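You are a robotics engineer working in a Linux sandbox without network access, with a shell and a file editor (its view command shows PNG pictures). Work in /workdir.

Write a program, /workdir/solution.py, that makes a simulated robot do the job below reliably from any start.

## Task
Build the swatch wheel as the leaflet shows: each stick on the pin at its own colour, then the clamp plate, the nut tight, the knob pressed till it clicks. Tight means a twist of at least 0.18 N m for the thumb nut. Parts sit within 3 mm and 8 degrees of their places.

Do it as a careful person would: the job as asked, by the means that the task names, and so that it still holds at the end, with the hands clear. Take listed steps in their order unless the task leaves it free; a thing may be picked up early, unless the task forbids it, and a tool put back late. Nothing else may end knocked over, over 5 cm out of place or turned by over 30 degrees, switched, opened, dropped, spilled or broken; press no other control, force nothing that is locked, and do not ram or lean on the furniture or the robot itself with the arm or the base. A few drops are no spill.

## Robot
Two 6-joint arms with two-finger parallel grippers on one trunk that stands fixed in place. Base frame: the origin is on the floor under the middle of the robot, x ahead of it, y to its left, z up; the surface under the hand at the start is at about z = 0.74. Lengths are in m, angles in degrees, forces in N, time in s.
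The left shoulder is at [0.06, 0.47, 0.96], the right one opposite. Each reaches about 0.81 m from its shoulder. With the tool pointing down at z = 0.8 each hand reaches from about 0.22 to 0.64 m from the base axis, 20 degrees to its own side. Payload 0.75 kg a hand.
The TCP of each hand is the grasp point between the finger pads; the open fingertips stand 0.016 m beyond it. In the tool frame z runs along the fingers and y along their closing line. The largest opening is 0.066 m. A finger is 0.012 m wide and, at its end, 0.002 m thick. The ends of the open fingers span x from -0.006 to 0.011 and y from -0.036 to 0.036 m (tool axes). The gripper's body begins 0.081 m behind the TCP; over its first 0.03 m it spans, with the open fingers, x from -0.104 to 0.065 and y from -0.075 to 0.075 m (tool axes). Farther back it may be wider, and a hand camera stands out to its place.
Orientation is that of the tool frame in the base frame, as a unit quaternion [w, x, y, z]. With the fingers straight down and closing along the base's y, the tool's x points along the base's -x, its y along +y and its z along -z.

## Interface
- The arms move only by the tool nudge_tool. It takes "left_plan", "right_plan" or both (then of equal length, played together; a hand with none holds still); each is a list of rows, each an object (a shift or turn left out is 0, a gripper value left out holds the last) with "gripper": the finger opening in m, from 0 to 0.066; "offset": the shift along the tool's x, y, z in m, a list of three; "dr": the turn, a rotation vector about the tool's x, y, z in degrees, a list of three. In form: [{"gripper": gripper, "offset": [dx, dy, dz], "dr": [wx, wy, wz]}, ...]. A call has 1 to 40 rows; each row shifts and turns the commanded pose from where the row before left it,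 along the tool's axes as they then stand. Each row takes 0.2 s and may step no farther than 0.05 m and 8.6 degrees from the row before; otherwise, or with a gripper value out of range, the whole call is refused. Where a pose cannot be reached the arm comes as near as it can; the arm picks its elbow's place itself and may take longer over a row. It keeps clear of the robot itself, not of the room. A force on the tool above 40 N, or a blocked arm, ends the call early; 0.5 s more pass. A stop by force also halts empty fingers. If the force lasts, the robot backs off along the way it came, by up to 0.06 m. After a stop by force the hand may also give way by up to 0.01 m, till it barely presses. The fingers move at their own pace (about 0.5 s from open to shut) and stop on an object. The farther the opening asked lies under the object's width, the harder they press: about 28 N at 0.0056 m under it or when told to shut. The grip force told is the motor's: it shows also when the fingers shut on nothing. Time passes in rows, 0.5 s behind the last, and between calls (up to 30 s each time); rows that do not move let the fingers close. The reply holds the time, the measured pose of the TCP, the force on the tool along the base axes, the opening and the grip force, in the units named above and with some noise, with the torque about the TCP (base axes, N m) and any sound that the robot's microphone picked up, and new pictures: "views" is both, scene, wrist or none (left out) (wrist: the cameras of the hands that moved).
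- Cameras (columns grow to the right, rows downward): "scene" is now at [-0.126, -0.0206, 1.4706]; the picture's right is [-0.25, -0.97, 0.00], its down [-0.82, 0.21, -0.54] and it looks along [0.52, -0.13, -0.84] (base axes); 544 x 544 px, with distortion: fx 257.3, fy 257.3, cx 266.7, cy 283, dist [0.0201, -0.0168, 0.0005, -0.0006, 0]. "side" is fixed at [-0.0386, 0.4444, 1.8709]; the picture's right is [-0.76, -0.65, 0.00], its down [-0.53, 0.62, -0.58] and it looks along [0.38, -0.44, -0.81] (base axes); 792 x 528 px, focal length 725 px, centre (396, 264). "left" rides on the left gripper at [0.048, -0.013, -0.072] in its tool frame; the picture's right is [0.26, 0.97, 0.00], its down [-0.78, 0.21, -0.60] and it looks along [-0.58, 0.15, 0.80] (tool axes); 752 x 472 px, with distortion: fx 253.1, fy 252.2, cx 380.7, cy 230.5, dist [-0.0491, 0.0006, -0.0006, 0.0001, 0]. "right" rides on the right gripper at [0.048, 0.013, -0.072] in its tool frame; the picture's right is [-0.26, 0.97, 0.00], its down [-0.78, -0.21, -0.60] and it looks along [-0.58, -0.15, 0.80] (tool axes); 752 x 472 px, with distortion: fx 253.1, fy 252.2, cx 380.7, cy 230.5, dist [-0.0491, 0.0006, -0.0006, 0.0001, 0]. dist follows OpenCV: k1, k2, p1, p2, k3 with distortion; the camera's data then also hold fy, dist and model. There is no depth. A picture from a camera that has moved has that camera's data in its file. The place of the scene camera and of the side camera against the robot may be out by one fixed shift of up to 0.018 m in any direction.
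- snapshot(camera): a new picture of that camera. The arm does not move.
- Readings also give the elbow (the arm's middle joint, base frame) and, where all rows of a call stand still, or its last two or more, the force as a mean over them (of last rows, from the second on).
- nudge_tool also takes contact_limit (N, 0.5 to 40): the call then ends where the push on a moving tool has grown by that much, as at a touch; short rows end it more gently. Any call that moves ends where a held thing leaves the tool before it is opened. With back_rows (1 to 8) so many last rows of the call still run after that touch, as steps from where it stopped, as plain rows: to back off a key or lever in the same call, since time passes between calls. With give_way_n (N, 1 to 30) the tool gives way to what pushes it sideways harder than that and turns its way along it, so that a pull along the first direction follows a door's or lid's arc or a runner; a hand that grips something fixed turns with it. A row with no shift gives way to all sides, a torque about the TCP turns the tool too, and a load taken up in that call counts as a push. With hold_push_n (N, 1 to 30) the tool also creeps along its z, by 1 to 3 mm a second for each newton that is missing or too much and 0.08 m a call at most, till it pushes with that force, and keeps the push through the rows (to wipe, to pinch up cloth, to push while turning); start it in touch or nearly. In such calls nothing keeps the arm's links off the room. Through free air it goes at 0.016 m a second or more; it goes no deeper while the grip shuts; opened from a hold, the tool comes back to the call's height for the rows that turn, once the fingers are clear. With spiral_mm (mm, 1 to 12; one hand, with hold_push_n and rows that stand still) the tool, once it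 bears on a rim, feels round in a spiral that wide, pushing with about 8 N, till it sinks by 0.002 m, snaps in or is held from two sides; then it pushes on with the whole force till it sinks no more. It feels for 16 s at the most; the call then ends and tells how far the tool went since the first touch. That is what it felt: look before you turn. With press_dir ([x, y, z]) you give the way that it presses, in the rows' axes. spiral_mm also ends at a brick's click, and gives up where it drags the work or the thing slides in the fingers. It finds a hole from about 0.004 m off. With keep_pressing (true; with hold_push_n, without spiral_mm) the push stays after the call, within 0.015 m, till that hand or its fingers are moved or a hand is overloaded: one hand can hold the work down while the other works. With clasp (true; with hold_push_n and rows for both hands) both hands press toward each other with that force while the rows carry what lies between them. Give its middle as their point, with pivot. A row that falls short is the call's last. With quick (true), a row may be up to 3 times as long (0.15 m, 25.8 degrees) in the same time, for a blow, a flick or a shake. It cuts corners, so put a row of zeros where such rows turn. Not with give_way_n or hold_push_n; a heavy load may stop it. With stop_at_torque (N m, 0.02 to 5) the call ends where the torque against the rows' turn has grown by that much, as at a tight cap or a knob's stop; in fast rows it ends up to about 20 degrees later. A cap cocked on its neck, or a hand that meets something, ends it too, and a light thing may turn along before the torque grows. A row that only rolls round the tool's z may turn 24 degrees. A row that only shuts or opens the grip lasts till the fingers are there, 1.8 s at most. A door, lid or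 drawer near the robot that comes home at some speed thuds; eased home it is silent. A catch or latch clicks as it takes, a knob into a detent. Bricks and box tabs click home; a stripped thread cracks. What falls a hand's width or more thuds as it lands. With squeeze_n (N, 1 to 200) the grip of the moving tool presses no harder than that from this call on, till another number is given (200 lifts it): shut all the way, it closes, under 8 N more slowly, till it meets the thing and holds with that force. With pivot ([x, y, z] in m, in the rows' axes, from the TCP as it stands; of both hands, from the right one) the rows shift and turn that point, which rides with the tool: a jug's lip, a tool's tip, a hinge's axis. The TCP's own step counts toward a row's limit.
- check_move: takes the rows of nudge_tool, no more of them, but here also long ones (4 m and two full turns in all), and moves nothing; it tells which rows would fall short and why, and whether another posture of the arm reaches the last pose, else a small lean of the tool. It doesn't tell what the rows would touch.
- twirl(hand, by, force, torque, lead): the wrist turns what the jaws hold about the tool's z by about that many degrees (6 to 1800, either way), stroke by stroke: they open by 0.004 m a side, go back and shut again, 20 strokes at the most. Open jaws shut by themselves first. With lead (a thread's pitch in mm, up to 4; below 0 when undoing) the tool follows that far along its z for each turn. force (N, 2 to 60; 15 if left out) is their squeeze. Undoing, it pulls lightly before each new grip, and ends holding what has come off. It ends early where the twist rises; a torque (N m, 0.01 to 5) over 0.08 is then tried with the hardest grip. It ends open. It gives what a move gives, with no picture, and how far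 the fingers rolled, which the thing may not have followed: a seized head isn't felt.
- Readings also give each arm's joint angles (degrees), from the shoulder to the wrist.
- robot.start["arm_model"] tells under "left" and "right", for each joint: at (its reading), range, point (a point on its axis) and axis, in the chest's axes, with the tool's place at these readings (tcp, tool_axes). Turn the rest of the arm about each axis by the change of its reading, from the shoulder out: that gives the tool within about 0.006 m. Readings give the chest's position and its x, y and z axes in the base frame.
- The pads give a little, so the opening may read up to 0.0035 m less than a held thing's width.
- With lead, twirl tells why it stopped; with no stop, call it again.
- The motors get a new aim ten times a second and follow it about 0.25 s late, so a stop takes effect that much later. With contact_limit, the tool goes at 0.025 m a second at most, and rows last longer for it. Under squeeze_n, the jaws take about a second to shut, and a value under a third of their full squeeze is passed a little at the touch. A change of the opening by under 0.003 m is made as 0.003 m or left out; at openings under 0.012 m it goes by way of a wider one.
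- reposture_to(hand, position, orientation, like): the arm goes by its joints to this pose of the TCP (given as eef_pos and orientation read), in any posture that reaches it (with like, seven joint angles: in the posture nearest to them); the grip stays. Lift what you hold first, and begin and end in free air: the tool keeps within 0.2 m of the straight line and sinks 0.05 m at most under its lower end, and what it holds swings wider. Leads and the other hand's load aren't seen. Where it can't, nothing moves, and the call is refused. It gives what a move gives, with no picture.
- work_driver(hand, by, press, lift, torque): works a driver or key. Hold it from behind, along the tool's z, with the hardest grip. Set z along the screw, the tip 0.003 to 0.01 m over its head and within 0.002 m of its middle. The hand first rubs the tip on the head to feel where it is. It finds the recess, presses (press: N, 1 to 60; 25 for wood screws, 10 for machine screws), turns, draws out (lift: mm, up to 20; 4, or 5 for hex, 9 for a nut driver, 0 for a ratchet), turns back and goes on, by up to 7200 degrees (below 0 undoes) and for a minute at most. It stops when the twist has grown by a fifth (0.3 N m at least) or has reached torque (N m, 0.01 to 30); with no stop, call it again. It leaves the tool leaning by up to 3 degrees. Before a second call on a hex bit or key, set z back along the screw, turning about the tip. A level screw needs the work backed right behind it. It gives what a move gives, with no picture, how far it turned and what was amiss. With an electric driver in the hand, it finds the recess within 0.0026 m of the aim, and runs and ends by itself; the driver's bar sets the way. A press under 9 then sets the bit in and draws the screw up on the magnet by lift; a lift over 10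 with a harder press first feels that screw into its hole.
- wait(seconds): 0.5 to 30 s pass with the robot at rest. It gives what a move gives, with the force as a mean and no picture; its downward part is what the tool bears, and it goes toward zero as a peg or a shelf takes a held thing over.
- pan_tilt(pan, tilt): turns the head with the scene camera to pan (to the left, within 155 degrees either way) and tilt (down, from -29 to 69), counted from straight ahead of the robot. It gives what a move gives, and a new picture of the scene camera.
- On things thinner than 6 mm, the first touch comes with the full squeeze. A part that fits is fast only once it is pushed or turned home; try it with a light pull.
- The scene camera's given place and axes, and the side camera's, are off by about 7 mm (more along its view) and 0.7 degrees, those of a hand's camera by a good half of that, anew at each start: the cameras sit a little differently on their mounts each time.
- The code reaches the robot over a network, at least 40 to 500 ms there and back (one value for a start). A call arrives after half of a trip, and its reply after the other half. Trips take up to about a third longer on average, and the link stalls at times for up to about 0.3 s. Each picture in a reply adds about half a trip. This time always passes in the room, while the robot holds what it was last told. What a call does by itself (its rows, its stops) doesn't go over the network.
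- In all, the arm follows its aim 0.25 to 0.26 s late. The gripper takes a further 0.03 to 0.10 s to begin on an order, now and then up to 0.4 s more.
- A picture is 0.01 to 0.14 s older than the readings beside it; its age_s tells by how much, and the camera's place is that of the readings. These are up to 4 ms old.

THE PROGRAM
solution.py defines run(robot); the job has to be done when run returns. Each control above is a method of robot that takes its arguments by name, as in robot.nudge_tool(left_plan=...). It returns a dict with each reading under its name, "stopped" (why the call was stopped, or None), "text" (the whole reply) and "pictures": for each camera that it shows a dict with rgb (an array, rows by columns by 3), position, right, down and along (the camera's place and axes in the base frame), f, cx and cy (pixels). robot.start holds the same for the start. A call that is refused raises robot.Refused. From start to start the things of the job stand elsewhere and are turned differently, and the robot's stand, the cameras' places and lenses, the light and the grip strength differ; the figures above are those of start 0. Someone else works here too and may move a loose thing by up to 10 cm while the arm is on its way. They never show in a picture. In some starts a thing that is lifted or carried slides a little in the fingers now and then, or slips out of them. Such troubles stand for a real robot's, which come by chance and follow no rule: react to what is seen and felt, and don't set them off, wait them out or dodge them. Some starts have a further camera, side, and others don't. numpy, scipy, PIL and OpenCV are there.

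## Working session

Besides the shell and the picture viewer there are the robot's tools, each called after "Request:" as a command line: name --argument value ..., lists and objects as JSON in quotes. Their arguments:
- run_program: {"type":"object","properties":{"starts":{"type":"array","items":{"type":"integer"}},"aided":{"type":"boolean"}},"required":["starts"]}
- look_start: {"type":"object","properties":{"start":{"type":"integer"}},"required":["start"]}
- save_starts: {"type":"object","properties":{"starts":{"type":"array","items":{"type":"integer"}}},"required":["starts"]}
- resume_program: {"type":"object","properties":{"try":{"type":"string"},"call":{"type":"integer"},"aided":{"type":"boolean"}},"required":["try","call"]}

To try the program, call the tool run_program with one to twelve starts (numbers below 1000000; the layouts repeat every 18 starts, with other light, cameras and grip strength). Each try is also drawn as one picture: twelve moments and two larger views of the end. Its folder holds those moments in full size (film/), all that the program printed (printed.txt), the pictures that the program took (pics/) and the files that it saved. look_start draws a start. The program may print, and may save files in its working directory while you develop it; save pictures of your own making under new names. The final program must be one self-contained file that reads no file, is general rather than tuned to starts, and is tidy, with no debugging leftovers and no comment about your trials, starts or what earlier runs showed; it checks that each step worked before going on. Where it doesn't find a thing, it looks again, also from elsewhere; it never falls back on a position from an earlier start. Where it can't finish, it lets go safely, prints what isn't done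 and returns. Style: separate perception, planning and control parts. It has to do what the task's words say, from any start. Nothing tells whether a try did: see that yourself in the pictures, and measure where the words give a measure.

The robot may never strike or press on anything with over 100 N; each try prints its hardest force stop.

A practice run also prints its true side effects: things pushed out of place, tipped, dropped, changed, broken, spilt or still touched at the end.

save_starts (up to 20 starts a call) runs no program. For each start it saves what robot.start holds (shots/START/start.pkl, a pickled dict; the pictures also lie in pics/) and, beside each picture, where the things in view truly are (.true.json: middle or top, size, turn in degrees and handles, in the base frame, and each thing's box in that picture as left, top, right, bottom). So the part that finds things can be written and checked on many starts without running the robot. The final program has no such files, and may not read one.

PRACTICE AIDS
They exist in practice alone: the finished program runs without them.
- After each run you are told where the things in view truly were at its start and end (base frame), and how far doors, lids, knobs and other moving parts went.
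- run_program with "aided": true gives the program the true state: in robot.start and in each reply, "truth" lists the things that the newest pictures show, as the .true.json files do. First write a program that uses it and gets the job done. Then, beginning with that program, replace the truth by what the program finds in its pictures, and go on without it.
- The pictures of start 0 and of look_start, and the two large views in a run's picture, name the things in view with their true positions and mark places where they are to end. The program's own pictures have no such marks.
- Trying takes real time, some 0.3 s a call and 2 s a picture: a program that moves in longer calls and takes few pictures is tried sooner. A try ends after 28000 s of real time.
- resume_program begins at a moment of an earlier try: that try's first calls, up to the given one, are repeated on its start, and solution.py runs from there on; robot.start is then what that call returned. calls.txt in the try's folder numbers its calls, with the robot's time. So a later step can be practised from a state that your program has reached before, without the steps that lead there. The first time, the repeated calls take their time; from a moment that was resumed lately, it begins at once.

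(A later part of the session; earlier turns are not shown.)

```bash
cd /workdir && cat src/d_kinematics.py
```

```text
# ======================================================================================
# Planning: what an arm can reach, and how
# ======================================================================================

class Kinematics:
    """Waist, shoulder, elbow, forearm roll, wrist pitch and wrist roll of one arm."""

    JOINTS = [0, 1, 3, 4, 5, 6]

    def __init__(self, start, side):
        model = start["arm_model"][side]
        chest = pose(np.array(start["chest axes"]).T, start["chest position"])
        self.home = np.array(model["at"])[self.JOINTS]
        self.range = np.array(model["range"])[self.JOINTS]
        self.points = apply(chest, model["point"])[self.JOINTS]
        self.axes = unit(np.array(model["axis"])[self.JOINTS] @ chest[:3, :3].T)
        self.tool = chest @ pose(Rotation.from_matrix(np.array(model["tool_axes"]).T).as_matrix(), model["tcp"])
        self.shoulder = self.points[1]

    def _chain(self, q):
        rotations = Rotation.from_rotvec(self.axes * (q - self.home)[:, None], degrees=True).as_matrix()
        t, axes, points = np.eye(4), [], []
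        for axis, point, rotation in zip(self.axes, self.points, rotations):
            axes.append(t[:3, :3] @ axis)
            points.append(apply(t, point))
            t = t @ pose(rotation, point - rotation @ point)
        t = t @ self.tool
        return t, np.hstack([np.cross(axes, t[:3, 3] - np.array(points)), axes]).T

    def forward(self, q):
        return self._chain(q)[0]

    def solve(self, target, seed):
        """The joint angles nearest to seed that give the pose, or None."""
        q = np.array(seed, float)
        for _ in range(30):
            t, jacobian = self._chain(q)
            move, rotation = difference(target, t)
            error = np.r_[move, np.radians(rotation)]
            if np.abs(error).max() < 1e-6:
                return q
            step = np.degrees(np.linalg.solve(jacobian.T @ jacobian + 1e-6 * np.eye(6), jacobian.T @ error))
            q += step * min(1.0, 25.0 / np.abs(step).max())
        return None

    def posture(self, target):
        """The elbow-up posture for a pose, or None."""
        waist = self.bearing(target[:3, 3] - 0.2 * target[:3, 2]) - self.bearing(self.points[5])
        seed = np.array([self.home[0] + waist * np.sign(self.axes[0, 2]), 35.0, 75.0, 0.0, 70.0, 0.0])
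        seed[5] = rotvec(inverse(self.forward(seed)) @ target)[2] * np.sign(self.axes[5] @ self.tool[:3, 2])
        q = self.solve(target, seed)
        if q is not None:
            q[5] = wrap(q[5])
        return q

    def bearing(self, point):
        return heading(point - self.shoulder)

    def room(self, target):
        """How far the posture for a pose stays inside the joints' useful ranges; the wrist's roll needs least."""
        q = self.posture(target)
        if q is None:
            return -90.0
        low = np.maximum(self.range[:, 0], [-175, -30, 27, -75, 16, -175])
        high = np.minimum(self.range[:, 1], [175, 70, 135, 75, 126, 175])
        return float((np.minimum(q - low, high - q) * [1, 1, 1, 1, 1, 4]).min())


def fingers_down(position, yaw):
    """A tool pose with its x axis, the camera's side, toward yaw."""
    return flat(position, yaw) @ turn(x=180)


def leaning(t, toward, lean):
    """The pose tipped about its origin, so that the fingertips swing toward a heading."""
    return displaced(t, 0, polar(lean, toward - 90))


TRAVEL_HEIGHT = TABLE + 0.135
HOVER = 0.04
AMPLE = 7.0             # with so many degrees of room in its joints, an arm needs no better posture
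BENCH = 0.31            # at this x the wheel is clear of the robot and the boards, and both hands reach it upright
SHORT_WAY = 0.011       # the wheel is not drawn by less than this
STICK_GRIP = 23 * MM    # from a stick's hole to where it is held
STROKE = 300            # how far the wrist turns the nut with one grip
# Where a hole is tried, one place after another, about where its peg is thought to be.
SEEKING = polar(np.array([0, 0, 0, 0.9, 0.9, 0.9, 0.9, 0.9, 0.9, 1.7, 1.7, 1.7, 1.7]) * MM, 137.5 * np.arange(13))
PAD = shift(-4 * MM, 0, -16 * MM)       # from the middle of the fingertips' ends to the TCP
NUT_HOLD = shift(z=0.016) @ turn(x=180)     # the nut in the tool frame, while it is turned


def headroom(arm, t):
    """The room that the joints have at a pose and above it."""
    return -1.0 if t is None else min(arm.room(t), arm.room(raised(t, HOVER)))


def first_good(candidates, room, enough=AMPLE):
    """The first candidate with enough room; else the one with clearly the most, or None if none has any."""
    best, most = None, 0.0
    for candidate in candidates:
        value = room(candidate)
        if value >= enough:
            return candidate
        if value > most:
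            best, most = candidate, value + 0.5
    return best


def roomiest(arm, candidates, enough=AMPLE):
    return first_good(candidates, lambda t: headroom(arm, t), enough)


def overhead(arm, t):
    """The pose lifted to the travel height, and drawn in as far as that needs."""
    lifted = raised(t, max(TRAVEL_HEIGHT - t[2, 3], 0))
    inward = polar(-1, arm.kin.bearing(t[:3, 3]))
    drawn = [displaced(lifted, inward * distance) for distance in (0, 0.015, 0.03, 0.05)]
    return max(drawn, key=lambda t: min(round(arm.room(t) / 3), 5))


def parking(arm):
    return fingers_down([0.35, 0.46 * arm.sign, TRAVEL_HEIGHT + 0.02], 180)


def viewpoint(arm, spot, distance, swivel=0.0):
    """A tool pose from which the camera sees a spot clear of the fingers."""
    bearing = arm.kin.bearing(spot)
    sight = arm.mount[:3, 3] + distance * unit(np.array([-0.2, 0.05 * arm.sign, 1.0]))
    poses = (leaning(fingers_down(spot, bearing + 180 + swivel), bearing, lean) @ shift(*-sight)
             for lean in (0, 8, 16, 24, 32, 40, -10, -20))
    return roomiest(arm, (raised(t, max(TRAVEL_HEIGHT - t[2, 3], 0)) for t in poses), 5)


def search_spots(near):
    """Places all over the table's reachable part, the nearest first."""
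    spots = [np.array([x, y, BOARD]) for x in (0.26, 0.38, 0.5, 0.61) for y in np.arange(-0.5, 0.51, 0.2)]
    return sorted(spots, key=lambda spot: norm(spot - near))


def supply_spots(part):
    """Where the search for a part begins: the sticks are laid out in front of the round parts."""
    return [np.array([0.485 if isinstance(part, Stick) else 0.6, y, BOARD + 4 * MM]) for y in (-0.24, -0.4, 0.18, 0.34)]


def stick_grip(stick, lean=0.0, twist=0.0):
    """Across the shaft, with the camera over the hole and the fingertips a little under the underside."""
    tips = stick @ shift(STICK_GRIP, 0, (5 * np.sin(np.radians(abs(lean))) - 6) * MM)
    return tips @ turn(z=twist) @ turn(y=180 + lean) @ PAD


def round_grip(part, place, toward, lean, swivel=0.0):
    """From above with the part's axis through the TCP, the fingertips swung toward a heading."""
    middle = place + UP * (part.grip_floor + 7 * MM)
    depth = 16 * MM - (4.5 * MM - 9 * MM * np.sin(np.radians(lean))) / np.cos(np.radians(lean))
    return leaning(fingers_down(middle, toward + 180 + swivel), toward, lean) @ shift(z=-depth)


def grips_for(arm, part, t):
    """The ways in which an arm can take a part that lies at a pose, the handiest first."""
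    if isinstance(part, Stick):
        stick = flat(t[:3, 3], heading(t[:3, 0])) if tilt_of(t) < 6 else t
        grips = [roomiest(arm, (stick_grip(stick, lean, twist) for twist in (0, 3, -3, 6, -6, 8, -8)))
                 for lean in (0, 3, -3, 6, -6, 9, -9, 12, 15, 18, 21, 24)]
    else:
        bearing = arm.kin.bearing(t[:3, 3])
        grips = [roomiest(arm, (round_grip(part, t[:3, 3], bearing, lean) for lean in range(0, 40, 3)))]
    rooms = [headroom(arm, grip) for grip in grips]
    return [grip for grip, room in zip(grips, rooms) if room > 0 and room >= min(4, max(rooms))]


def grip_for(arm, part, t, wheel):
    """The handiest grip that also leaves room to thread the part onto the wheel; None if it cannot be taken."""
    grips = grips_for(arm, part, t)
    best = first_good(grips, lambda grip: room_to_thread(arm, wheel, part, expected_hold(part, grip, t)))
    return grips[0] if grips and best is None else best


def expected_hold(part, grip, t):
    """A part's pose in the tool frame once the closing fingers have lined it up."""
    hold = inverse(grip) @ t
    if isinstance(part, Stick):
        along = hold[:3, 0]
        hold = pose(rot([0, np.degrees(np.arctan2(-along[2], along[0])), 0]), hold[:3, 3])
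    hold[1, 3] = 0.0
    return hold


def drag_goal(wheel, place):
    """From between the boards the wheel is first drawn nearly straight back; a turn allows for the arm's give."""
    (move, (_, _, yaw)), back = difference(place, wheel), wheel[0, 3] - place[0, 3]
    aside = np.clip(move[1], -back / 4, back / 4) if back > 0.06 else move[1]
    return displaced(wheel, [-back, aside, 0], UP * (yaw + np.clip(yaw, -3, 3)) * (back < 0.15))


def post_grip(arm, wheel, height, goal):
    """Across the post so that a finger pushes it toward the goal, as nearly as the reach allows."""
    middle = wheel[:3, 3] + UP * height
    bearing = arm.kin.bearing(middle)
    aside = (heading(goal[:3, 3] - middle) - bearing) % 180 - 90
    ways = [(bearing + share * aside, lean) for share in (1, 0.75, 0.5, 0) for lean in range(0, 45, 4)]
    return roomiest(arm, (leaning(fingers_down(middle, toward + 180), toward, lean) @ shift(-3.5 * MM)
                          for toward, lean in ways + [(bearing, lean) for lean in (48, 52, 56)]), 5)


def rim_grip(arm, wheel):
    """Straight down across the rim, between the places of two sticks."""
    middles = apply(wheel, polar((RIM_INNER + RIM_OUTER) / 2, np.arange(18, 360, 36), -5.5 * MM))
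    return roomiest(arm, (fingers_down(middle, heading(middle - wheel[:3, 3]) + 90 * arm.sign) @ PAD
                          for middle in sorted(middles, key=lambda middle: norm(middle - arm.kin.shoulder))))


def wheel_grip(arm, wheel, goal, fitted):
    """The grip for moving the wheel to a goal, and the width there. The post would slip in a mere turn."""
    if norm((goal - wheel)[:2, 3]) < SHORT_WAY:
        return rim_grip(arm, wheel), RIM_OUTER - RIM_INNER
    if Nut.name in fitted:
        return post_grip(arm, wheel, NUT_SEAT + 0.017, goal), Nut.width
    if Plate.name in fitted:
        return post_grip(arm, wheel, 0.031, goal), Plate.width
    return post_grip(arm, wheel, 0.027, goal), 2 * POST_RADIUS


def drag_route(arm, wheel, goal):
    """The tool poses that take the gripped wheel toward a goal, as far as they can be reached."""
    (move, rotation), grip, route = difference(goal, wheel), inverse(wheel) @ arm.pose, []
    for share in np.linspace(0, 1, int(max(norm(move) / 0.012, norm(rotation) / 4)) + 2)[1:]:
        t = displaced(wheel, share * move * [1, 1, 0], share * rotation) @ grip
        if arm.room(t) < 2 and len(route) > 2:
            break
        route.append(t)
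    return route


def upright_holds(arm, place, hold):
    """Tool poses that hold a part upright at a place, the handiest first."""
    yaw = arm.kin.bearing(place) + 180 - heading(inverse(hold)[:3, 0])
    return [flat(place, yaw + swivel) @ inverse(hold) for swivel in (0, 25, -25, 50, -50, 80, -80, 110, -110)]


def threading_pose(arm, wheel, part, hold):
    """The tool pose that holds a part on the tip of its pin or post, or None."""
    if isinstance(part, Stick):
        return roomiest(arm, [wheel @ seat(part.name) @ shift(z=PIN_HEIGHT) @ inverse(hold)])
    return roomiest(arm, upright_holds(arm, wheel[:3, 3] + UP * POST_HEIGHT, hold))


def room_to_thread(arm, wheel, part, hold):
    return headroom(arm, threading_pose(arm, wheel, part, hold))


def turning_grip(arm, wheel, height):
    """Straight down about the nut at a height, with the wrist wound back for a stroke."""
    return flat(wheel[:3, 3] + UP * height, arm.kin.bearing(wheel[:3, 3]) + 180 + STROKE / 2) @ inverse(NUT_HOLD)


def pressing_pose(arm, wheel):
    """With the shut fingertips on the knob's top."""
    top = wheel[:3, 3] + UP * (KNOB_SEAT + KNOB_HEIGHT)
    return fingers_down(top, arm.kin.bearing(top) + 180) @ PAD


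def room_for(tasks, wheel):
    """The least room that the arms have for threading; a task is an arm, a part, and the holds to choose from."""
    least = AMPLE
    for arm, part, holds in tasks:
        most = -1.0
        for hold in holds:
            most = max(most, room_to_thread(arm, wheel, part, hold))
            if most >= least:
                break
        least = min(least, most)
        if least <= 0:
            break
    return least


def bench_place(tasks, wheel):
    """A pose for the wheel, other than the one it has, that suits the tasks; None if there is none."""
    ways = sorted(((y, yaw) for y in (0, 12, -12, 28, -28, 55, -55) for yaw in (0, 8, -8, 16, -16, 24, -24)),
                  key=lambda way: abs(way[0]) + abs(way[1]))
    places = [flat([BENCH, y * MM, wheel[2, 3]], heading(wheel[:3, 0]) + yaw) for y, yaw in ways]
    places = [place for place, (_, yaw) in zip(places, ways) if yaw or norm((place - wheel)[:2, 3]) > SHORT_WAY]
    return first_good(places, lambda place: room_for(tasks, place))
```

```bash
cd /workdir && cat src/e_arm.py
```

```text
# ======================================================================================
# Control: one arm with its hand and camera
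# ======================================================================================

class Mishap(Exception):
    """A step went wrong in a way that another attempt may mend."""


class Refusal(Mishap):
    """The robot did not take a call, and nothing moved."""


class Arm:
    """Moves are given as true tool poses.

    The joints stick within a dead band, so each command leads its goal by what the joints
    trail in that direction. The readings are off by some millimetres and turned by a few
    degrees; that offset and that skew are measured from what the camera sees.
    """

    TRAIL = np.array([[-0.1, -2.6, -0.7, -0.2, -0.2, -0.25], [0.1, -0.45, 0.0, 0.25, 0.15, 0.25]])
    DRIFT = np.array([0.15, 0.9, 0.4, 0.3, 0.3, 0.3])
    RUN_UP = np.array([0.6, 0.9, 1.3, 0.9, -1.6, 1.2])

    def __init__(self, robot, side):
        self.robot, self.side, self.sign = robot, side, 1 if side == "left" else -1
        self.held, self.hold, self.heard_click = None, None, False
        self.kin = Kinematics(robot.start, side)
        self.offset, self.skew, self.levelled_at = np.zeros(3), np.zeros(3), None
        self.gain, self.trail = 1.0, self.TRAIL.copy()
        self._read(robot.start)
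        self.aim = self.reading
        self.mount = inverse(self.reading) @ camera_pose(robot.start["pictures"][side])

    # ---- Readings

    def _read(self, reply):
        self.reading = quaternion_pose(reply[self.side + "_eef_pos"], reply[self.side + "_orientation"])
        angles = np.array(reply[self.side + "_joint angles"])[self.kin.JOINTS]
        q = self.kin.solve(self.reading, angles)
        self.q = q if q is not None and np.abs(q - angles).max() < 3 else angles
        self.gap = reply[self.side + "_finger_gap"]
        self.squeeze = reply[self.side + "_grasp_force"]
        self.push = -np.dot(reply[self.side + "_force"], self.reading[:3, 2])
        self.twist = -np.dot(reply[self.side + "_ft_torque"], self.reading[:3, 2])

    def _skew_at(self, position):
        return rot([0, 0, self.kin.bearing(position)]) @ self.skew

    @property
    def pose(self):
        return displaced(self.reading, self.offset, self._skew_at(self.reading[:3, 3]))

    def as_read(self, t):
        return displaced(t, -self.offset, -self._skew_at(t[:3, 3] - self.offset))

    @property
    def skew_doubt(self):
        """The skew holds only about the posture in which it was measured."""
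        change = np.inf if self.levelled_at is None else norm((self.q - self.levelled_at)[1:5])
        return min(0.2 + (change / 35) ** 2, 5.0)

    def level_by(self, fit):
        """Corrects the skew by a thing that is known to stand level, and gives that thing's pose anew."""
        in_tool = inverse(self.pose) @ fit.pose
        self.skew += rot([0, 0, -self.kin.bearing(self.reading[:3, 3])]) @ rotvec(righting(fit.pose[:3, 2]))
        if fit.count >= 120 and fit.support > 0.7:
            self.levelled_at = self.q
        t = self.pose @ in_tool
        return flat(t[:3, 3], heading(t[:3, 0]))

    def align(self, tool, seen, true):
        """Corrects the readings by a thing that was seen from a tool pose, and whose true pose is given."""
        yaw = UP * difference(true, seen)[1]
        self.skew += yaw
        self.offset += true[:3, 3] - apply(displaced(tool, 0, yaw) @ inverse(tool), seen[:3, 3])

    def room(self, t):
        return self.kin.room(self.as_read(t))

    def call(self, name, **arguments):
        try:
            reply = getattr(self.robot, name)(**arguments)
        except self.robot.Refused as refusal:
            raise Refusal(f"{name} was refused: {refusal}") from None
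        if self.side + "_eef_pos" in reply:
            self._read(reply)
        if reply["stopped"] or "out of reach" in reply["text"]:
            self.aim = self.reading
        self.heard_click |= any(sound in str(reply.get("heard")) for sound in ("snap", "click"))
        return reply

    def picture(self):
        return self.call("snapshot", camera=self.side)["pictures"][self.side]

    def look(self):
        t = self.pose
        view = View(self.picture(), t @ self.mount, self.gain)
        return view.behind(*(apply(t, solid) for solid in finger_solids(self.gap)))

    def as_now(self, view):
        """The latest view, placed by the skew as it has been corrected since."""
        return view.placed(self.pose @ self.mount)

    # ---- Moves

    def _joints_for(self, t):
        q = self.kin.posture(self.as_read(t))
        if q is None or (q < self.kin.range[:, 0]).any() or (q > self.kin.range[:, 1]).any():
            raise Mishap("a place is out of reach")
        return q

    def _line(self, start, end, step):
        """Postures that take the tool straight from one posture to another."""
        a, b = self.kin.forward(start), self.kin.forward(end)
        rolled = self.kin.forward(np.r_[end[:5], start[5]])
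        swing = abs(end[5] - start[5]) + norm(difference(rolled, a)[1])
        count = int(np.ceil(max(norm(b[:3, 3] - a[:3, 3]) / step, swing / 8.0, 1)))
        path = []
        for share in np.arange(1, count) / count:
            q = start + share * (end - start)
            straight = self.kin.solve(pose(self.kin.forward(q)[:3, :3], a[:3, 3] + share * (b - a)[:3, 3]), q)
            path.append(q if straight is None else straight)
        return path + [end]

    def _rows(self, commands):
        rows = []
        for command in commands:
            move, rotation = difference(command, self.aim)
            count = int(np.ceil(max(norm(move) / 0.049, norm(rotation) / 8.5, 1)))
            for _ in range(count):
                before, self.aim = self.aim, displaced(self.aim, move / count, rotation / count)
                step = inverse(before) @ self.aim
                rows.append({"offset": step[:3, 3].tolist(), "dr": rotvec(step).tolist()})
        return rows

    def send(self, rows, **options):
        for first in range(0, len(rows), 40):
            reply = self.call("nudge_tool", **{self.side + "_plan": rows[first:first + 40]}, **options)
            if reply["stopped"]:
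                raise Mishap(reply["stopped"])
        return reply

    def _drive(self, path, gap=None):
        """Runs through postures; where a joint turns about, its slack is taken up first."""
        q, commands = self.q, []
        commanded = self.kin.solve(self.aim, q)
        lead = self.trail.mean(0) if commanded is None else commanded - q
        for goal in path:
            step = goal - q
            needed = np.where(np.abs(step) > 0.03, np.where(step > 0, self.trail[1], self.trail[0]), lead)
            if not commands and np.abs(needed - lead).max() > 0.5:
                commands.append(q + lead + 0.85 * (needed - lead))
            q, lead = goal, needed
            commands.append(q + lead)
        limits = self.kin.range + [0.05, -0.05]
        rows = self._rows([self.kin.forward(np.clip(c, limits[:, 0], limits[:, 1])) for c in commands])
        if gap is not None:
            rows[0]["gripper"] = gap
        return self.send(rows + [{}])

    def _path(self, targets, step):
        path = [self.q]
        for target in targets:
            path += self._line(path[-1], self._joints_for(target), step)
        return path[1:]

    def move(self, *targets, step=0.04, gap=None):
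        """Goes straight from target to target."""
        return self._drive(self._path(targets, step), gap)

    def nudge(self, move, step=0.004, **options):
        """Shifts the command as it stands, so that the joints stay loaded as they are."""
        count = int(np.ceil(norm(move) / step))
        return self.send(self._rows([displaced(self.aim, move * k / count) for k in range(1, count + 1)]) + [{}],
                         **options)

    def lower(self, target, point=(0, 0, 0), push=5 * MM):
        """Comes down the last of the way in steps, and tells how far short it stayed; push limits the pressing."""
        allowed = self.miss(target, point)[2] + push
        for share in (0.7, 1.0, 1.0):
            height = self.miss(target, point)[2]
            step = min(max(share * height, height - 3 * MM), allowed)
            if height < MM or step < 0.5 * MM:
                break
            self.nudge(-UP * step)
            allowed -= step
        return self.miss(target, point)[2]

    def feel_down(self, target, point):
        """Comes down in short steps to a height, or till it touches lightly."""
        free, height = max(self.push, 2.5), self.miss(target, point)[2]
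        for _ in range(10):
            self.nudge(-UP * 1.8 * MM)
            before, height = height, self.miss(target, point)[2]
            if height < 0.5 * MM or (before - height < MM and self.push > free + 2.5):
                break

    def relax(self):
        """Takes the command back to where the arm is, so that it barely presses."""
        self.send(self._rows([self.kin.forward(self.q + self.trail.mean(0))]) + [{}])

    def press(self, point, most, shove=0.0):
        """Pushes a point of the tool down harder step by step, till a click is heard or a force is reached.

        If it has not clicked by then, a shove follows; the stop on force is its normal end.
        """
        start = self.pose
        with suppress(Mishap):
            for _ in range(14):
                if self.heard_click or self.push > most:
                    break
                self.nudge(-UP * 4 * MM - 0.5 * self.miss(start, point) * [1, 1, 0], step=0.005)
            if shove and not self.heard_click:
                self.nudge(-UP * shove, step=shove / 2)
        self.relax()

    def roll(self, angle, **options):
        """Turns the wrist alone, clockwise as seen from above; tells whether it went all the way."""
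        aim, start, count = self.aim, self.q[5], int(np.ceil(max(abs(angle), 1) / 24))
        self.aim = aim @ turn(z=angle)
        rows = [{"dr": [0, 0, angle / count]}] * count + [{}]
        stopped = self.call("nudge_tool", **{self.side + "_plan": rows}, **options)["stopped"]
        if stopped:
            self.send(self._rows([aim @ turn(z=self.q[5] - start)]))
        return not stopped

    def rise(self, height):
        self.move(raised(self.pose, height), step=0.015)

    def fly(self, target):
        """Goes up to the travel height, and over to above the target."""
        move, rotation = difference(target, self.pose)
        if norm(move[:2]) < 0.025 and norm(rotation) < 12 and self.pose[2, 3] > target[2, 3] - 0.01:
            return
        if self.pose[2, 3] < TRAVEL_HEIGHT - 0.01:
            self.move(raised(self.pose, min(0.03, TRAVEL_HEIGHT - self.pose[2, 3])), overhead(self, self.pose))
        self.swing(overhead(self, target))

    def swing(self, target):
        """Goes by the joints through free air; this also makes the commanded pose known exactly."""
        q = self._joints_for(target)
        command = self.kin.forward(q + self.trail[(q > self.q).astype(int), np.arange(6)])
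        x, y, z, w = Rotation.from_matrix(command[:3, :3]).as_quat()
        try:
            reply = self.call("reposture_to", hand=self.side, position=command[:3, 3].tolist(),
                              orientation=[w, x, y, z], like=np.insert(q, 2, 0.0).tolist())
        except Refusal:
            self.move(target)
            return
        if reply["stopped"]:
            raise Mishap(reply["stopped"])
        self.aim = command

    def arrive(self, target, via=(), gap=None, step=0.04):
        """Comes to a pose with each joint from its own fixed side, which makes the end repeatable."""
        goal = self._joints_for(target)
        start = goal - self.RUN_UP
        start[5] = np.clip(start[5], *self.kin.range[5])
        path = self._path(via, step)
        path += self._line(path[-1] if path else self.q, start - 0.2 * self.RUN_UP * [1, 1, 1, 1, 1, 0], step)
        self._drive(path + [start, start + 0.4 * self.RUN_UP, start + 0.75 * self.RUN_UP, goal], gap)
        used = (self.RUN_UP > 0).astype(int), np.arange(6)
        change = self.trail[used] - self.TRAIL[used] + 0.3 * np.clip(goal - self.q, -0.6, 0.6)
        self.trail[used] = self.TRAIL[used] + np.clip(change, -self.DRIFT, self.DRIFT)

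    def miss(self, target, point=(0, 0, 0)):
        """How far a point of the tool is from where it would be at the target."""
        return apply(self.pose, point) - apply(target, point)

    def settle(self, target, within, point=(0, 0, 0), tries=5, **options):
        """Arrives again and again, till a point of the tool is that near its place sideways."""
        for _ in range(tries):
            self.arrive(target, **options)
            options = {}
            miss = self.miss(target, point)
            if norm(miss[:2]) < within and abs(miss[2]) < within + MM:
                break

    # ---- Fingers

    def open(self, gap):
        self.held = None
        for _ in range(4):
            self.send([{"gripper": gap}])
            if abs(self.gap - gap) < 2 * MM:
                return
        raise Mishap("the fingers do not open")

    def close(self):
        self.send([{"gripper": 0.0}], squeeze_n=200)
        for _ in range(3):
            if self.squeeze < 10:
                self.send([{}])

    def ease_grip(self):
        self.send([{}], squeeze_n=5)

    def grips(self, width):
        return -4.5 * MM < self.gap - width < 2.5 * MM and self.squeeze > 10
```

```bash
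cd /workdir && cat src/f_bench.py; cat dev/mk.sh dev/rs.sh dev/hook.py dev/lib.py dev/ll.sh dev/lg.sh
```

```text
# ======================================================================================
# Control: finding, taking and moving things
# ======================================================================================

STICKS = [Stick(colour) for colour in COLOURS]
PLATE, NUT, KNOB = Plate(), Nut(), Knob()
PARTS = STICKS + [PLATE, NUT, KNOB]


class Bench:
    """Both arms, and what is known of the things on the table. One arm works while the other is parked."""

    def __init__(self, robot):
        self.robot = robot
        self.arms = [Arm(robot, side) for side in ("left", "right")]
        self.working = None
        self.wheel = flat([0.56, 0.0, HUB_HEIGHT])
        self.wheel_known = False
        self.fitted = []        # the names of the parts on the wheel
        self.lying = {}         # the poses of the loose parts, as last seen
        self.hints = {}         # where to begin the search for a part that has gone astray

    def other(self, arm):
        return self.arms[1 - self.arms.index(arm)]

    def holder(self, part):
        return next((arm for arm in self.arms if arm.held is part), None)

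    def nearer_arm(self, point):
        return min(self.arms, key=lambda arm: norm(point - arm.kin.shoulder))

    def travel(self, arm, target):
        if target is None:
            raise Mishap("a place is out of reach")
        if self.working is self.other(arm):
            self.working.fly(parking(self.working))
        self.working = arm
        arm.fly(target)

    def calibrate(self):
        """Measures each camera's place on its hand and the colour of its light, over the bare table."""
        for arm in sorted(self.arms, key=lambda arm: -arm.sign * arm.pose[1, 3]):
            nominal, mounts = arm.mount, [true_mount(self.robot.start["pictures"][arm.side], arm.mount, arm.gap)]
            arm.open(WIDE_OPEN)
            for y, yaw in ((0.33, 90), (0.4, 120), (0.3, 60)):
                arm.swing(fingers_down([0.33, y * arm.sign, 0.86], yaw * arm.sign))
                picture = arm.picture()
                mounts.append(true_mount(picture, nominal, arm.gap))
                if mounts[-1] is not None:
                    break
            arm.mount = ([nominal] + [mount for mount in mounts if mount is not None])[-1]
            arm.gain = white_balance(picture, arm.pose @ arm.mount)
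            arm.fly(parking(arm))

    # ---- The wheel

    def sight_wheel(self, arm, view):
        """Brings the wheel's pose up to date from a view; tells whether it was seen."""
        if arm.held:
            view = view.behind(*arm.held.solids(arm.pose @ arm.hold))
        fit = find_wheel(view, self.wheel, self.fitted, arm.skew_doubt, self.wheel_known)
        self.wheel_known = fit is not None
        if self.wheel_known:
            self.wheel = arm.level_by(fit)
        return self.wheel_known

    def locate_wheel(self, arm=None):
        """Looks at the wheel with an arm's camera, and searches for it if it is not where it was."""
        for index, spot in enumerate([self.wheel[:3, 3]] + search_spots(self.wheel[:3, 3])):
            spot = np.r_[spot[:2], self.wheel[2, 3]]
            looker = arm if arm and index == 0 else self.nearer_arm(spot)
            target = viewpoint(looker, spot, 0.21)
            if target is not None:
                self.travel(looker, target)
                self.wheel = flat(spot, heading(self.wheel[:3, 0]))
                if self.sight_wheel(looker, looker.look()):
                    return
        raise Mishap("the wheel is nowhere to be seen")

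    def see_wheel(self, arm, view=None):
        """Looks at the wheel from where the arm stands, and else from elsewhere; tells whether it had stayed put."""
        before = self.wheel
        if not self.sight_wheel(arm, view or arm.look()):
            self.locate_wheel(arm)
            return False
        move, rotation = difference(self.wheel, before)
        return norm(move[:2]) < 0.012 and abs(rotation[2]) < 8

    def views_of_wheel(self, arm):
        """Views that show the wheel: from where the arm stands, then from side after side."""
        for swivel in (None, 0, 90, -90):
            if swivel is not None:
                target = viewpoint(arm, self.wheel[:3, 3], 0.19, swivel)
                if target is None:
                    continue
                self.travel(arm, target)
            view = arm.look()
            if self.sight_wheel(arm, view):
                yield arm.as_now(view)
            elif swivel is not None:
                self.locate_wheel(arm)

    def align_arms(self):
        """Corrects the readings so that both arms see the wheel at one place, and at its true height."""
        sights = []
        for arm in self.arms + self.arms[:1]:
            self.locate_wheel(arm)
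            sights.append((self.working, self.working.pose, self.wheel))
        (_, _, first), (one, _, second), (other, _, third) = sights
        if one is other or norm((first - third)[:3, 3]) > 6 * MM:
            raise Mishap("the wheel has moved")
        move, rotation = difference(third, second)
        self.wheel = displaced(second, move / 2, rotation / 2)
        self.wheel[2, 3] = HUB_HEIGHT
        for arm, tool, seen in sights[1:]:
            arm.align(tool, seen, self.wheel)

    def move_wheel(self, goal):
        """Draws or turns the wheel toward a pose; slowly if it carries anything."""
        first = self.nearer_arm(self.wheel[:3, 3])
        for arm in (first, self.other(first)):
            grip, width = wheel_grip(arm, self.wheel, goal, self.fitted)
            if grip is not None and not arm.held:
                break
        else:
            raise Mishap("the wheel stands out of reach")
        self.travel(arm, grip)
        arm.move(raised(grip, HOVER + 0.005), gap=0.05)
        before = self.wheel
        if not self.see_wheel(arm):
            return
        grip = self.wheel @ inverse(before) @ grip
        arm.move(raised(grip, HOVER), gap=width + 0.024)
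        arm.move(grip, step=0.015)
        arm.close()
        if arm.grips(width):
            start, wheel, route = arm.pose, self.wheel, drag_route(arm, self.wheel, goal)
            try:
                arm.move(*route, step=0.004 if self.fitted else 0.013)
                arm.nudge(-0.6 * arm.miss(route[-1]) * [1, 1, 0])
            finally:
                moved = arm.pose @ inverse(start) @ wheel
                self.wheel, self.wheel_known = flat(np.r_[moved[:2, 3], wheel[2, 3]], heading(moved[:3, 0])), False
        arm.open(width + 0.024)
        arm.rise(HOVER + 0.005)
        arm.open(WIDE_OPEN)
        self.see_wheel(arm)

    def present_wheel(self, tasks, wanted=0):
        """Brings the wheel clear of the boards, and as far as may be to where the arms have room for the tasks."""
        for moves in range(8):
            if not self.wheel_known:
                self.locate_wheel()
            clear = self.fitted or -0.012 < self.wheel[0, 3] - BENCH < 0.04
            room = room_for(tasks, self.wheel) if clear else -1.0
            if room > (wanted if moves < 4 else 0):
                return
            place = bench_place(tasks, self.wheel)
            if clear and (place is None or room_for(tasks, place) < max(room, 0) + 1):
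                return
            if place is None:
                place = flat([BENCH, 0, self.wheel[2, 3]], heading(self.wheel[:3, 0]))
            self.move_wheel(drag_goal(self.wheel, place))
        if not clear:
            raise Mishap("the wheel cannot be drawn out")

    # ---- Loose parts

    def is_loose(self, part, t):
        """False for what is drawn on the leaflet behind the work, for the wheel's own sectors, and for the
        sticks on their pins."""
        seats = [self.wheel @ seat(name) for name in self.fitted if name in COLOURS and isinstance(part, Stick)]
        taken = any(norm(s[:2, 3] - t[:2, 3]) < 0.012 and norm(difference(s, t)[1]) < 15 for s in seats)
        inside = norm((t - self.wheel)[:2, 3]) < SECTOR_OUTER and t[2, 3] < HUB_HEIGHT - 0.015
        return not taken and not inside and t[0, 3] < 0.69 and TABLE - 0.025 < t[2, 3] < HUB_HEIGHT + 0.04

    def sight(self, part, view, near, span):
        """Notes where a loose part lies if a view shows it; tells whether it does."""
        levels = [near[2]] + ([HUB_HEIGHT + 3 * MM] if norm((near - self.wheel[:3, 3])[:2]) < span + 0.06 else [])
        for level in levels:
            fit = part.find(view, np.r_[near[:2], level], span)
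            if fit and self.is_loose(part, fit.pose):
                self.lying[part] = fit.pose
                return True
        return False

    def locate(self, part):
        """Looks from place after place till the part is found, and notes other parts on the way."""
        first = [self.hints[part]] if part in self.hints else supply_spots(part)
        for swivel in (0, 70):
            for spot in first + search_spots(np.mean(first, 0)):
                if part in self.lying:
                    return
                arm = self.nearer_arm(spot)
                target = viewpoint(arm, spot, 0.22, swivel * arm.sign)
                if target is None:
                    continue
                self.travel(arm, target)
                view = arm.look()
                for sought in PARTS:
                    if sought not in self.lying and sought.name not in self.fitted and not self.holder(sought):
                        self.sight(sought, view, spot, 0.15)
        if part not in self.lying:
            raise Mishap(f"the {part} is nowhere to be seen")

    def forget(self, part, place):
        self.lying.pop(part, None)
        self.hints[part] = np.r_[place[:2], BOARD]

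    def taker(self, part):
        """The arm that is to take a part."""
        self.locate(part)
        first = self.nearer_arm(self.lying[part][:3, 3])
        for arm in (first, self.other(first)):
            if grips_for(arm, part, self.lying[part]):
                return arm
        self.forget(part, self.lying[part][:3, 3])
        raise Mishap(f"the {part} lies out of reach")

    def approach(self, arm, part):
        """Hovers over a part till it is seen where the hand expects it, and gives the grip."""
        for _ in range(4):
            place = self.lying[part][:3, 3]
            grip = grip_for(arm, part, self.lying[part], self.wheel)
            self.travel(arm, grip)
            arm.arrive(raised(grip, HOVER), gap=WIDE_OPEN)
            view = arm.look()
            if not (self.sight(part, view, place, 0.03) or self.sight(part, view, place, 0.13)):
                break
            anew = grip_for(arm, part, self.lying[part], self.wheel)
            if anew is not None and norm(anew[:3, 3] - grip[:3, 3]) < 0.015 and norm(difference(anew, grip)[1]) < 12:
                return anew
        self.forget(part, place)
        raise Mishap(f"the {part} is not where it was")

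    def take(self, arm, part):
        grip = self.approach(arm, part)
        lying = self.lying[part]
        arm.settle(raised(grip, 0.018), 1.6 * MM, tries=3, gap=part.opening)
        if arm.lower(grip, push=3 * MM) > 2 * MM:
            arm.relax()
        arm.close()
        if not arm.grips(part.width):
            arm.open(part.opening)
            arm.rise(HOVER)
            raise Mishap(f"the fingers missed the {part}")
        arm.held, arm.hold = part, expected_hold(part, arm.pose, lying)
        self.forget(part, lying[:3, 3])
        arm.rise(0.03)
        self.check_hold(arm, arm.look())

    def check_hold(self, arm, view):
        """Measures anew how the part sits in the fingers, where it may have slid or tipped."""
        part = arm.held
        if not arm.grips(part.width):
            raise Mishap(f"the {part} has slipped out")
        hold = held_pose(view, part, arm.pose, arm.hold)
        if hold is not None:
            arm.hold = hold
        return hold is not None

    def set_down(self, arm):
        """Lays what the hand holds on a free spot of the table, close to its arm."""
        part = arm.held
        others = np.array([t[:3, 3] for t in self.lying.values()] + [self.wheel[:3, 3]])
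        spots = [np.array([x, y * arm.sign, TABLE]) for x, y in ((0.37, 0.27), (0.36, 0.36), (0.28, 0.24))]
        spot = max(spots, key=lambda spot: min(norm((others - spot)[:, :2]).min(), 0.08))
        target = roomiest(arm, upright_holds(arm, spot, arm.hold))
        self.travel(arm, target)
        arm.arrive(raised(target, 0.015))
        arm.lower(raised(target, -4 * MM), push=3 * MM)
        self.lying[part] = arm.pose @ arm.hold
        arm.open(part.opening)
        arm.rise(HOVER)
#!/bin/bash
# mk.sh [experiment]: development build with hooks
cd /workdir; cat src/[a-e]*.py $(ls src/[f-z]*.py 2>/dev/null) $1 dev/hook.py > solution.py; python3 -c "import ast;ast.parse(open('solution.py').read())"
#!/bin/bash
# rs.sh RUN n exp.py : development build that resumes with the state logged at call n
cd /workdir; python3 - $1 $2 > /tmp/blob.py <<'P'
import pickle,sys,base64,re,zlib
run,n=sys.argv[1],int(sys.argv[2])
L=pickle.load(open(f'runs/{run}/log.pkl','rb')); e=[e for e in L if e['n']==n][0]
S=pickle.load(open('shots/0/start.pkl','rb')); S={k:S[k] for k in('arm_model','chest axes','chest position')}
S=[e for e in L if e.get('S')][0]['S'] if any(e.get('S') for e in L) else {k:v for k,v in pickle.load(open('shots/%d/start.pkl'%(int(re.search(r'start(\d+)',run)[1])%18),'rb')).items() if k in S}
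print('\nBLOB=%r\nFIRST=%d\n'%(base64.b64encode(zlib.compress(pickle.dumps((e['state'],S)))),n))
P
cat src/*.py /tmp/blob.py $3 dev/hook.py > solution.py; python3 -c "import ast;ast.parse(open('solution.py').read())"


# ---- development hooks
import pickle,time
np.set_printoptions(precision=4, suppress=True, linewidth=200)
FIRST=globals().get('FIRST',0); START={}
LOG=[]; TRUTH={}; JOB=[]; DEPTH=[0]
_call=Arm.call
def _logged(self,name,**kw):
    r=_call(self,name,**kw)
    keep={k:v for k,v in r.items() if k!='pictures'}
    for t in r.get('truth',[]): TRUTH[t['name']]=t
    j=JOB[0] if JOB else None
    LOG.append(dict(n=FIRST+len(LOG)+1,S=None if LOG else START,name=name,side=self.side,kw=kw,r=keep,pose=self.pose,reading=self.reading,mount=self.mount,gain=self.gain,gap=self.gap,skew=self.skew.copy(),q=self.q,hold=self.hold,held=self.held and self.held.name,
        wheel=j and j.wheel,fitted=j and list(j.fitted),state=j and pickle.dumps(_state(j))))
    if name!='snapshot':
        qa=self.kin.solve(self.aim,self.q); h=self.side
        extra=[l for l in r['text'].split('\n') if not l.startswith(('clock','left_','right_','chest','head pan','left joints','right joints','truth'))]
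        print('  [%d %.0f] %s %s'%(FIRST+len(LOG),r['clock'],h[0],name[:6] if name!='nudge_tool' else len(kw.get(h+'_plan',[]))),np.round(self.pose[:3,3]*1e3,1),'e',None if qa is None or name=='reposture_to' else np.round(qa-self.q,1),'q',np.round(self.q).astype(int),'F',r[h+'_force'],'g %.1f %.0f tw %.2f'%(self.gap*1e3,self.squeeze,self.twist),*extra)
    else: print('  [%d] picture'%(FIRST+len(LOG)))
    return r
Arm.call=_logged
def _state(j):
    return dict(arms=[{k:(v.name if k=='held' and v else v) for k,v in vars(a).items() if k not in('robot','kin')} for a in j.arms],working=j.working and j.working.side,seen=j.wheel_known,
        wheel=j.wheel,fitted=j.fitted,lying={p.name:t for p,t in j.lying.items()},hints={p.name:t for p,t in j.hints.items()})
def restore(j,blob):
    s=pickle.loads(blob); P={p.name:p for p in PARTS}; A={a.side:a for a in j.arms}
    for a,d in zip(j.arms,s['arms']): vars(a).update(d); a.held=P.get(a.held)
    j.working=A.get(s['working']); j.wheel_known=s['seen']; j.wheel=s['wheel']; j.fitted=s['fitted']; j.lying={P[n]:t for n,t in s['lying'].items()}; j.hints={P[n]:t for n,t in s['hints'].items()}
def resumed(robot):
    import base64,zlib
    blob,S=pickle.loads(zlib.decompress(base64.b64decode(BLOB))); START.update(S)
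    j=Job.__new__(Job); j.robot=robot; j.arms=[Arm.__new__(Arm) for _ in range(2)]
    for a,s in zip(j.arms,('left','right')): a.robot=robot; a.side=s; a.kin=Kinematics(S,s)
    j.tight=j.clicked=False
    for a in j.arms: a.heard_click=False
    restore(j,blob); JOB[:]=[j]; return j
def truth(arm,*names):
    r=arm.call('snapshot',camera=arm.side)
    for t in r.get('truth',[]):
        if any(n in t['name'] for n in names): print('      TRUE',t['name'],t['centre'],'yaw',t['yaw'],'tilt',t['tilt'],t.get('foot_top_z'))
def show(t): return '%s tilt(%.1f %.1f) yaw %.1f'%(np.round(t[:3,3]*1e3,1),*np.degrees(t[:2,2]),heading(t[:3,0]))
def showfit(f): return None if f is None else '%s s%.2f n%d'%(show(f.pose),f.support,f.count)
def _fmt(x):
    if isinstance(x,Fit): return showfit(x)
    if isinstance(x,np.ndarray): return show(x) if x.shape==(4,4) else str(np.round(x*1e3,1))
    return getattr(x,'name',getattr(x,'side',None)) or (str(x) if isinstance(x,(bool,np.bool_,str,float,type(None))) else '')
def _trace(owner,name,entry=False):
    f=owner[name] if isinstance(owner,dict) else getattr(owner,name,None)
    if f is None: return
    def g(*a,**k):
        tag=' '.join(filter(None,[name]+[_fmt(x) for x in a if not isinstance(x,(float,)) and not(isinstance(x,np.ndarray) and x.ndim==2)]))
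        if entry: print('#',tag)
        r=f(*a,**k)
        if not entry and (r is not None or name!='find'): print('   ',tag,'->',_fmt(r))
        return r
    if isinstance(owner,dict): owner[name]=g
    else: setattr(owner,name,g)
for n in('find_wheel','held_pose','stick_is_seated'): _trace(globals(),n)
for c in(Stick,RoundPart): _trace(c,'find')
for n in('offset',): _trace(Job,n)
_trace(globals(),'height_on_post')
for n in('align_arms','fit_stick','move_wheel','locate_wheel','take','thread_pin','thread_post','press_with_fingertips','inspect_sticks','recover','set_down','put_on_post','tighten_nut','fit_knob','press_knob','reach_for_nut','run_nut_down','draw_nut_tight','start_knob'): _trace(Job,n,True)
_al=Arm.align
def _align(self,*a): _al(self,*a); print('    aligned',self.side,np.round(self.offset*1e3,1),np.round(self.skew,1))
Arm.align=_align
_init=Job.__init__
def _jinit(self,robot): _init(self,robot); JOB[:]=[self]; START.update({k:robot.start[k] for k in('arm_model','chest axes','chest position')})
Job.__init__=_jinit
_run=run
def run(robot):
    try: _run(robot)
    finally:
        pickle.dump(LOG,open('log.pkl','wb')); print('cpu %.0f'%time.process_time()); print(' \n'*700)
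import glob,json,pickle,time,sys,os
for _f in sorted(glob.glob('/workdir/src/[a-d]*.py')): exec(compile(open(_f).read(),_f,'exec'))
np.set_printoptions(precision=4, suppress=True, linewidth=170)
def load(path):
    d=json.load(open(path[:-4]+'.json')); d['rgb']=cv2.imread(path)[:,:,::-1].copy(); return d
def shot(i): return pickle.load(open(f'/workdir/shots/{i}/start.pkl','rb'))
def tool_of(r,h): return quaternion_pose(r[h+'_eef_pos'],r[h+'_orientation'])
def draw(view,items,box=None,sc=3):
    im=np.clip(view.rgb,0,255).astype(np.uint8); im=cv2.resize(im,None,fx=sc,fy=sc,interpolation=cv2.INTER_CUBIC)
    for pts,col in items:
        for u in view.project(np.asarray(pts)): 
            if abs(u).max()<5000: cv2.circle(im,tuple(int(round(v*16)) for v in (u+0.5)*sc-0.5),int(10*sc**.5),col,-1,cv2.LINE_AA,4)
    if box is not None: im=im[max(0,box[1]*sc):box[3]*sc,max(0,box[0]*sc):box[2]*sc]
    return im
def save(name,ims,cols=1):
    H=max(i.shape[0] for i in ims);W=max(i.shape[1] for i in ims)
    ims=[cv2.copyMakeBorder(np.clip(i,0,255).astype(np.uint8),0,H-i.shape[0],0,W-i.shape[1],0) for i in ims]
    while len(ims)%cols: ims.append(np.zeros_like(ims[0]))
    cv2.imwrite(name,np.vstack([np.hstack(ims[i:i+cols]) for i in range(0,len(ims),cols)])[:,:,::-1])
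def show(t): return '%s tilt(%.1f %.1f) yaw %.1f'%(np.round(t[:3,3]*1e3,1),*np.degrees(t[:2,2]),heading(t[:3,0]))
def views(run):
    """picture file number -> (view with finger screens, log entry)"""
    L=[e for e in pickle.load(open(run+'/log.pkl','rb')) if e['name']=='snapshot']
    F=[f for f in sorted(glob.glob(run+'/pics/*.png'),key=lambda f:int(os.path.basename(f).split('_')[0])) if not os.path.basename(f).startswith('000')]
    class D(dict):
        def __missing__(s,k):
            f,e=s.src[k]; v=View(load(f),e['pose']@e['mount'],e['gain']).behind(*(apply(e['pose'],x) for x in finger_solids(e['gap']))); v.e=e; s[k]=v; return v
    F=F[-len(L):]
    d=D(); d.src={int(os.path.basename(f).split('_')[0]):(f,e) for f,e in zip(F,L)}; return d
#!/bin/bash
# ll.sh RUN a b [width]: compact lines a..b of printed.txt
sed -n $2,$3p /workdir/runs/$1/printed.txt | sed 's/ e \[[^]]*\]//; s/ e None//; s/  */ /g; s/\[ /[/g; s/stops so far: [0-9]*, the hardest at [0-9]* N//' | grep -v '\] picture' | cut -c1-${4:-130}
#!/bin/bash
# lg.sh RUN from to : compact log lines between call numbers
awk -v a=$2 -v b=$3 '{ if (match($0,/^  \[[0-9]+/)) n=substr($0,4,RLENGTH-3)+0; if (n>=a && n<=b) print }' /workdir/runs/$1/printed.txt | sed 's/ e \[[^]]*\]//; s/ e None//; s/  */ /g; s/\[ /[/g' | cut -c1-${4:-170}
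```

```bash
cd /workdir && ls runs | tail -16 && grep -n "Trying again\|Stopping\|^# fit_stick\|^# inspect" runs/023_start28/printed.txt | head -50
```

```text
021_start6
021_start9
022_start10
023_start19
023_start20
023_start23
023_start25
023_start26
023_start28
023_start33
023_start34
023_start35
023_start36
023_start39
023_start40
024_start10
122:# fit_stick red
163:# inspect_sticks
167:# fit_stick orange
210:# inspect_sticks
214:# fit_stick yellow
255:# inspect_sticks
259:# fit_stick green
298:# inspect_sticks
302:# fit_stick teal
342:# inspect_sticks
346:# fit_stick blue
386:# inspect_sticks
390:# fit_stick purple
426:# inspect_sticks
430:# fit_stick pink
469:# inspect_sticks
473:# fit_stick brown
514:# inspect_sticks
518:# fit_stick black
560:# inspect_sticks
564:# inspect_sticks
598:# fit_stick teal
738:Trying again: the teal stick is nowhere to be seen
741:# fit_stick teal
882:Trying again: the teal stick is nowhere to be seen
885:# fit_stick teal
1026:Trying again: the teal stick is nowhere to be seen
1029:# fit_stick teal
1170:Trying again: the teal stick is nowhere to be seen
1173:# fit_stick teal
1314:Trying again: the teal stick is nowhere to be seen
1317:# fit_stick teal
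1458:Stopping: the teal stick is nowhere to be seen
```

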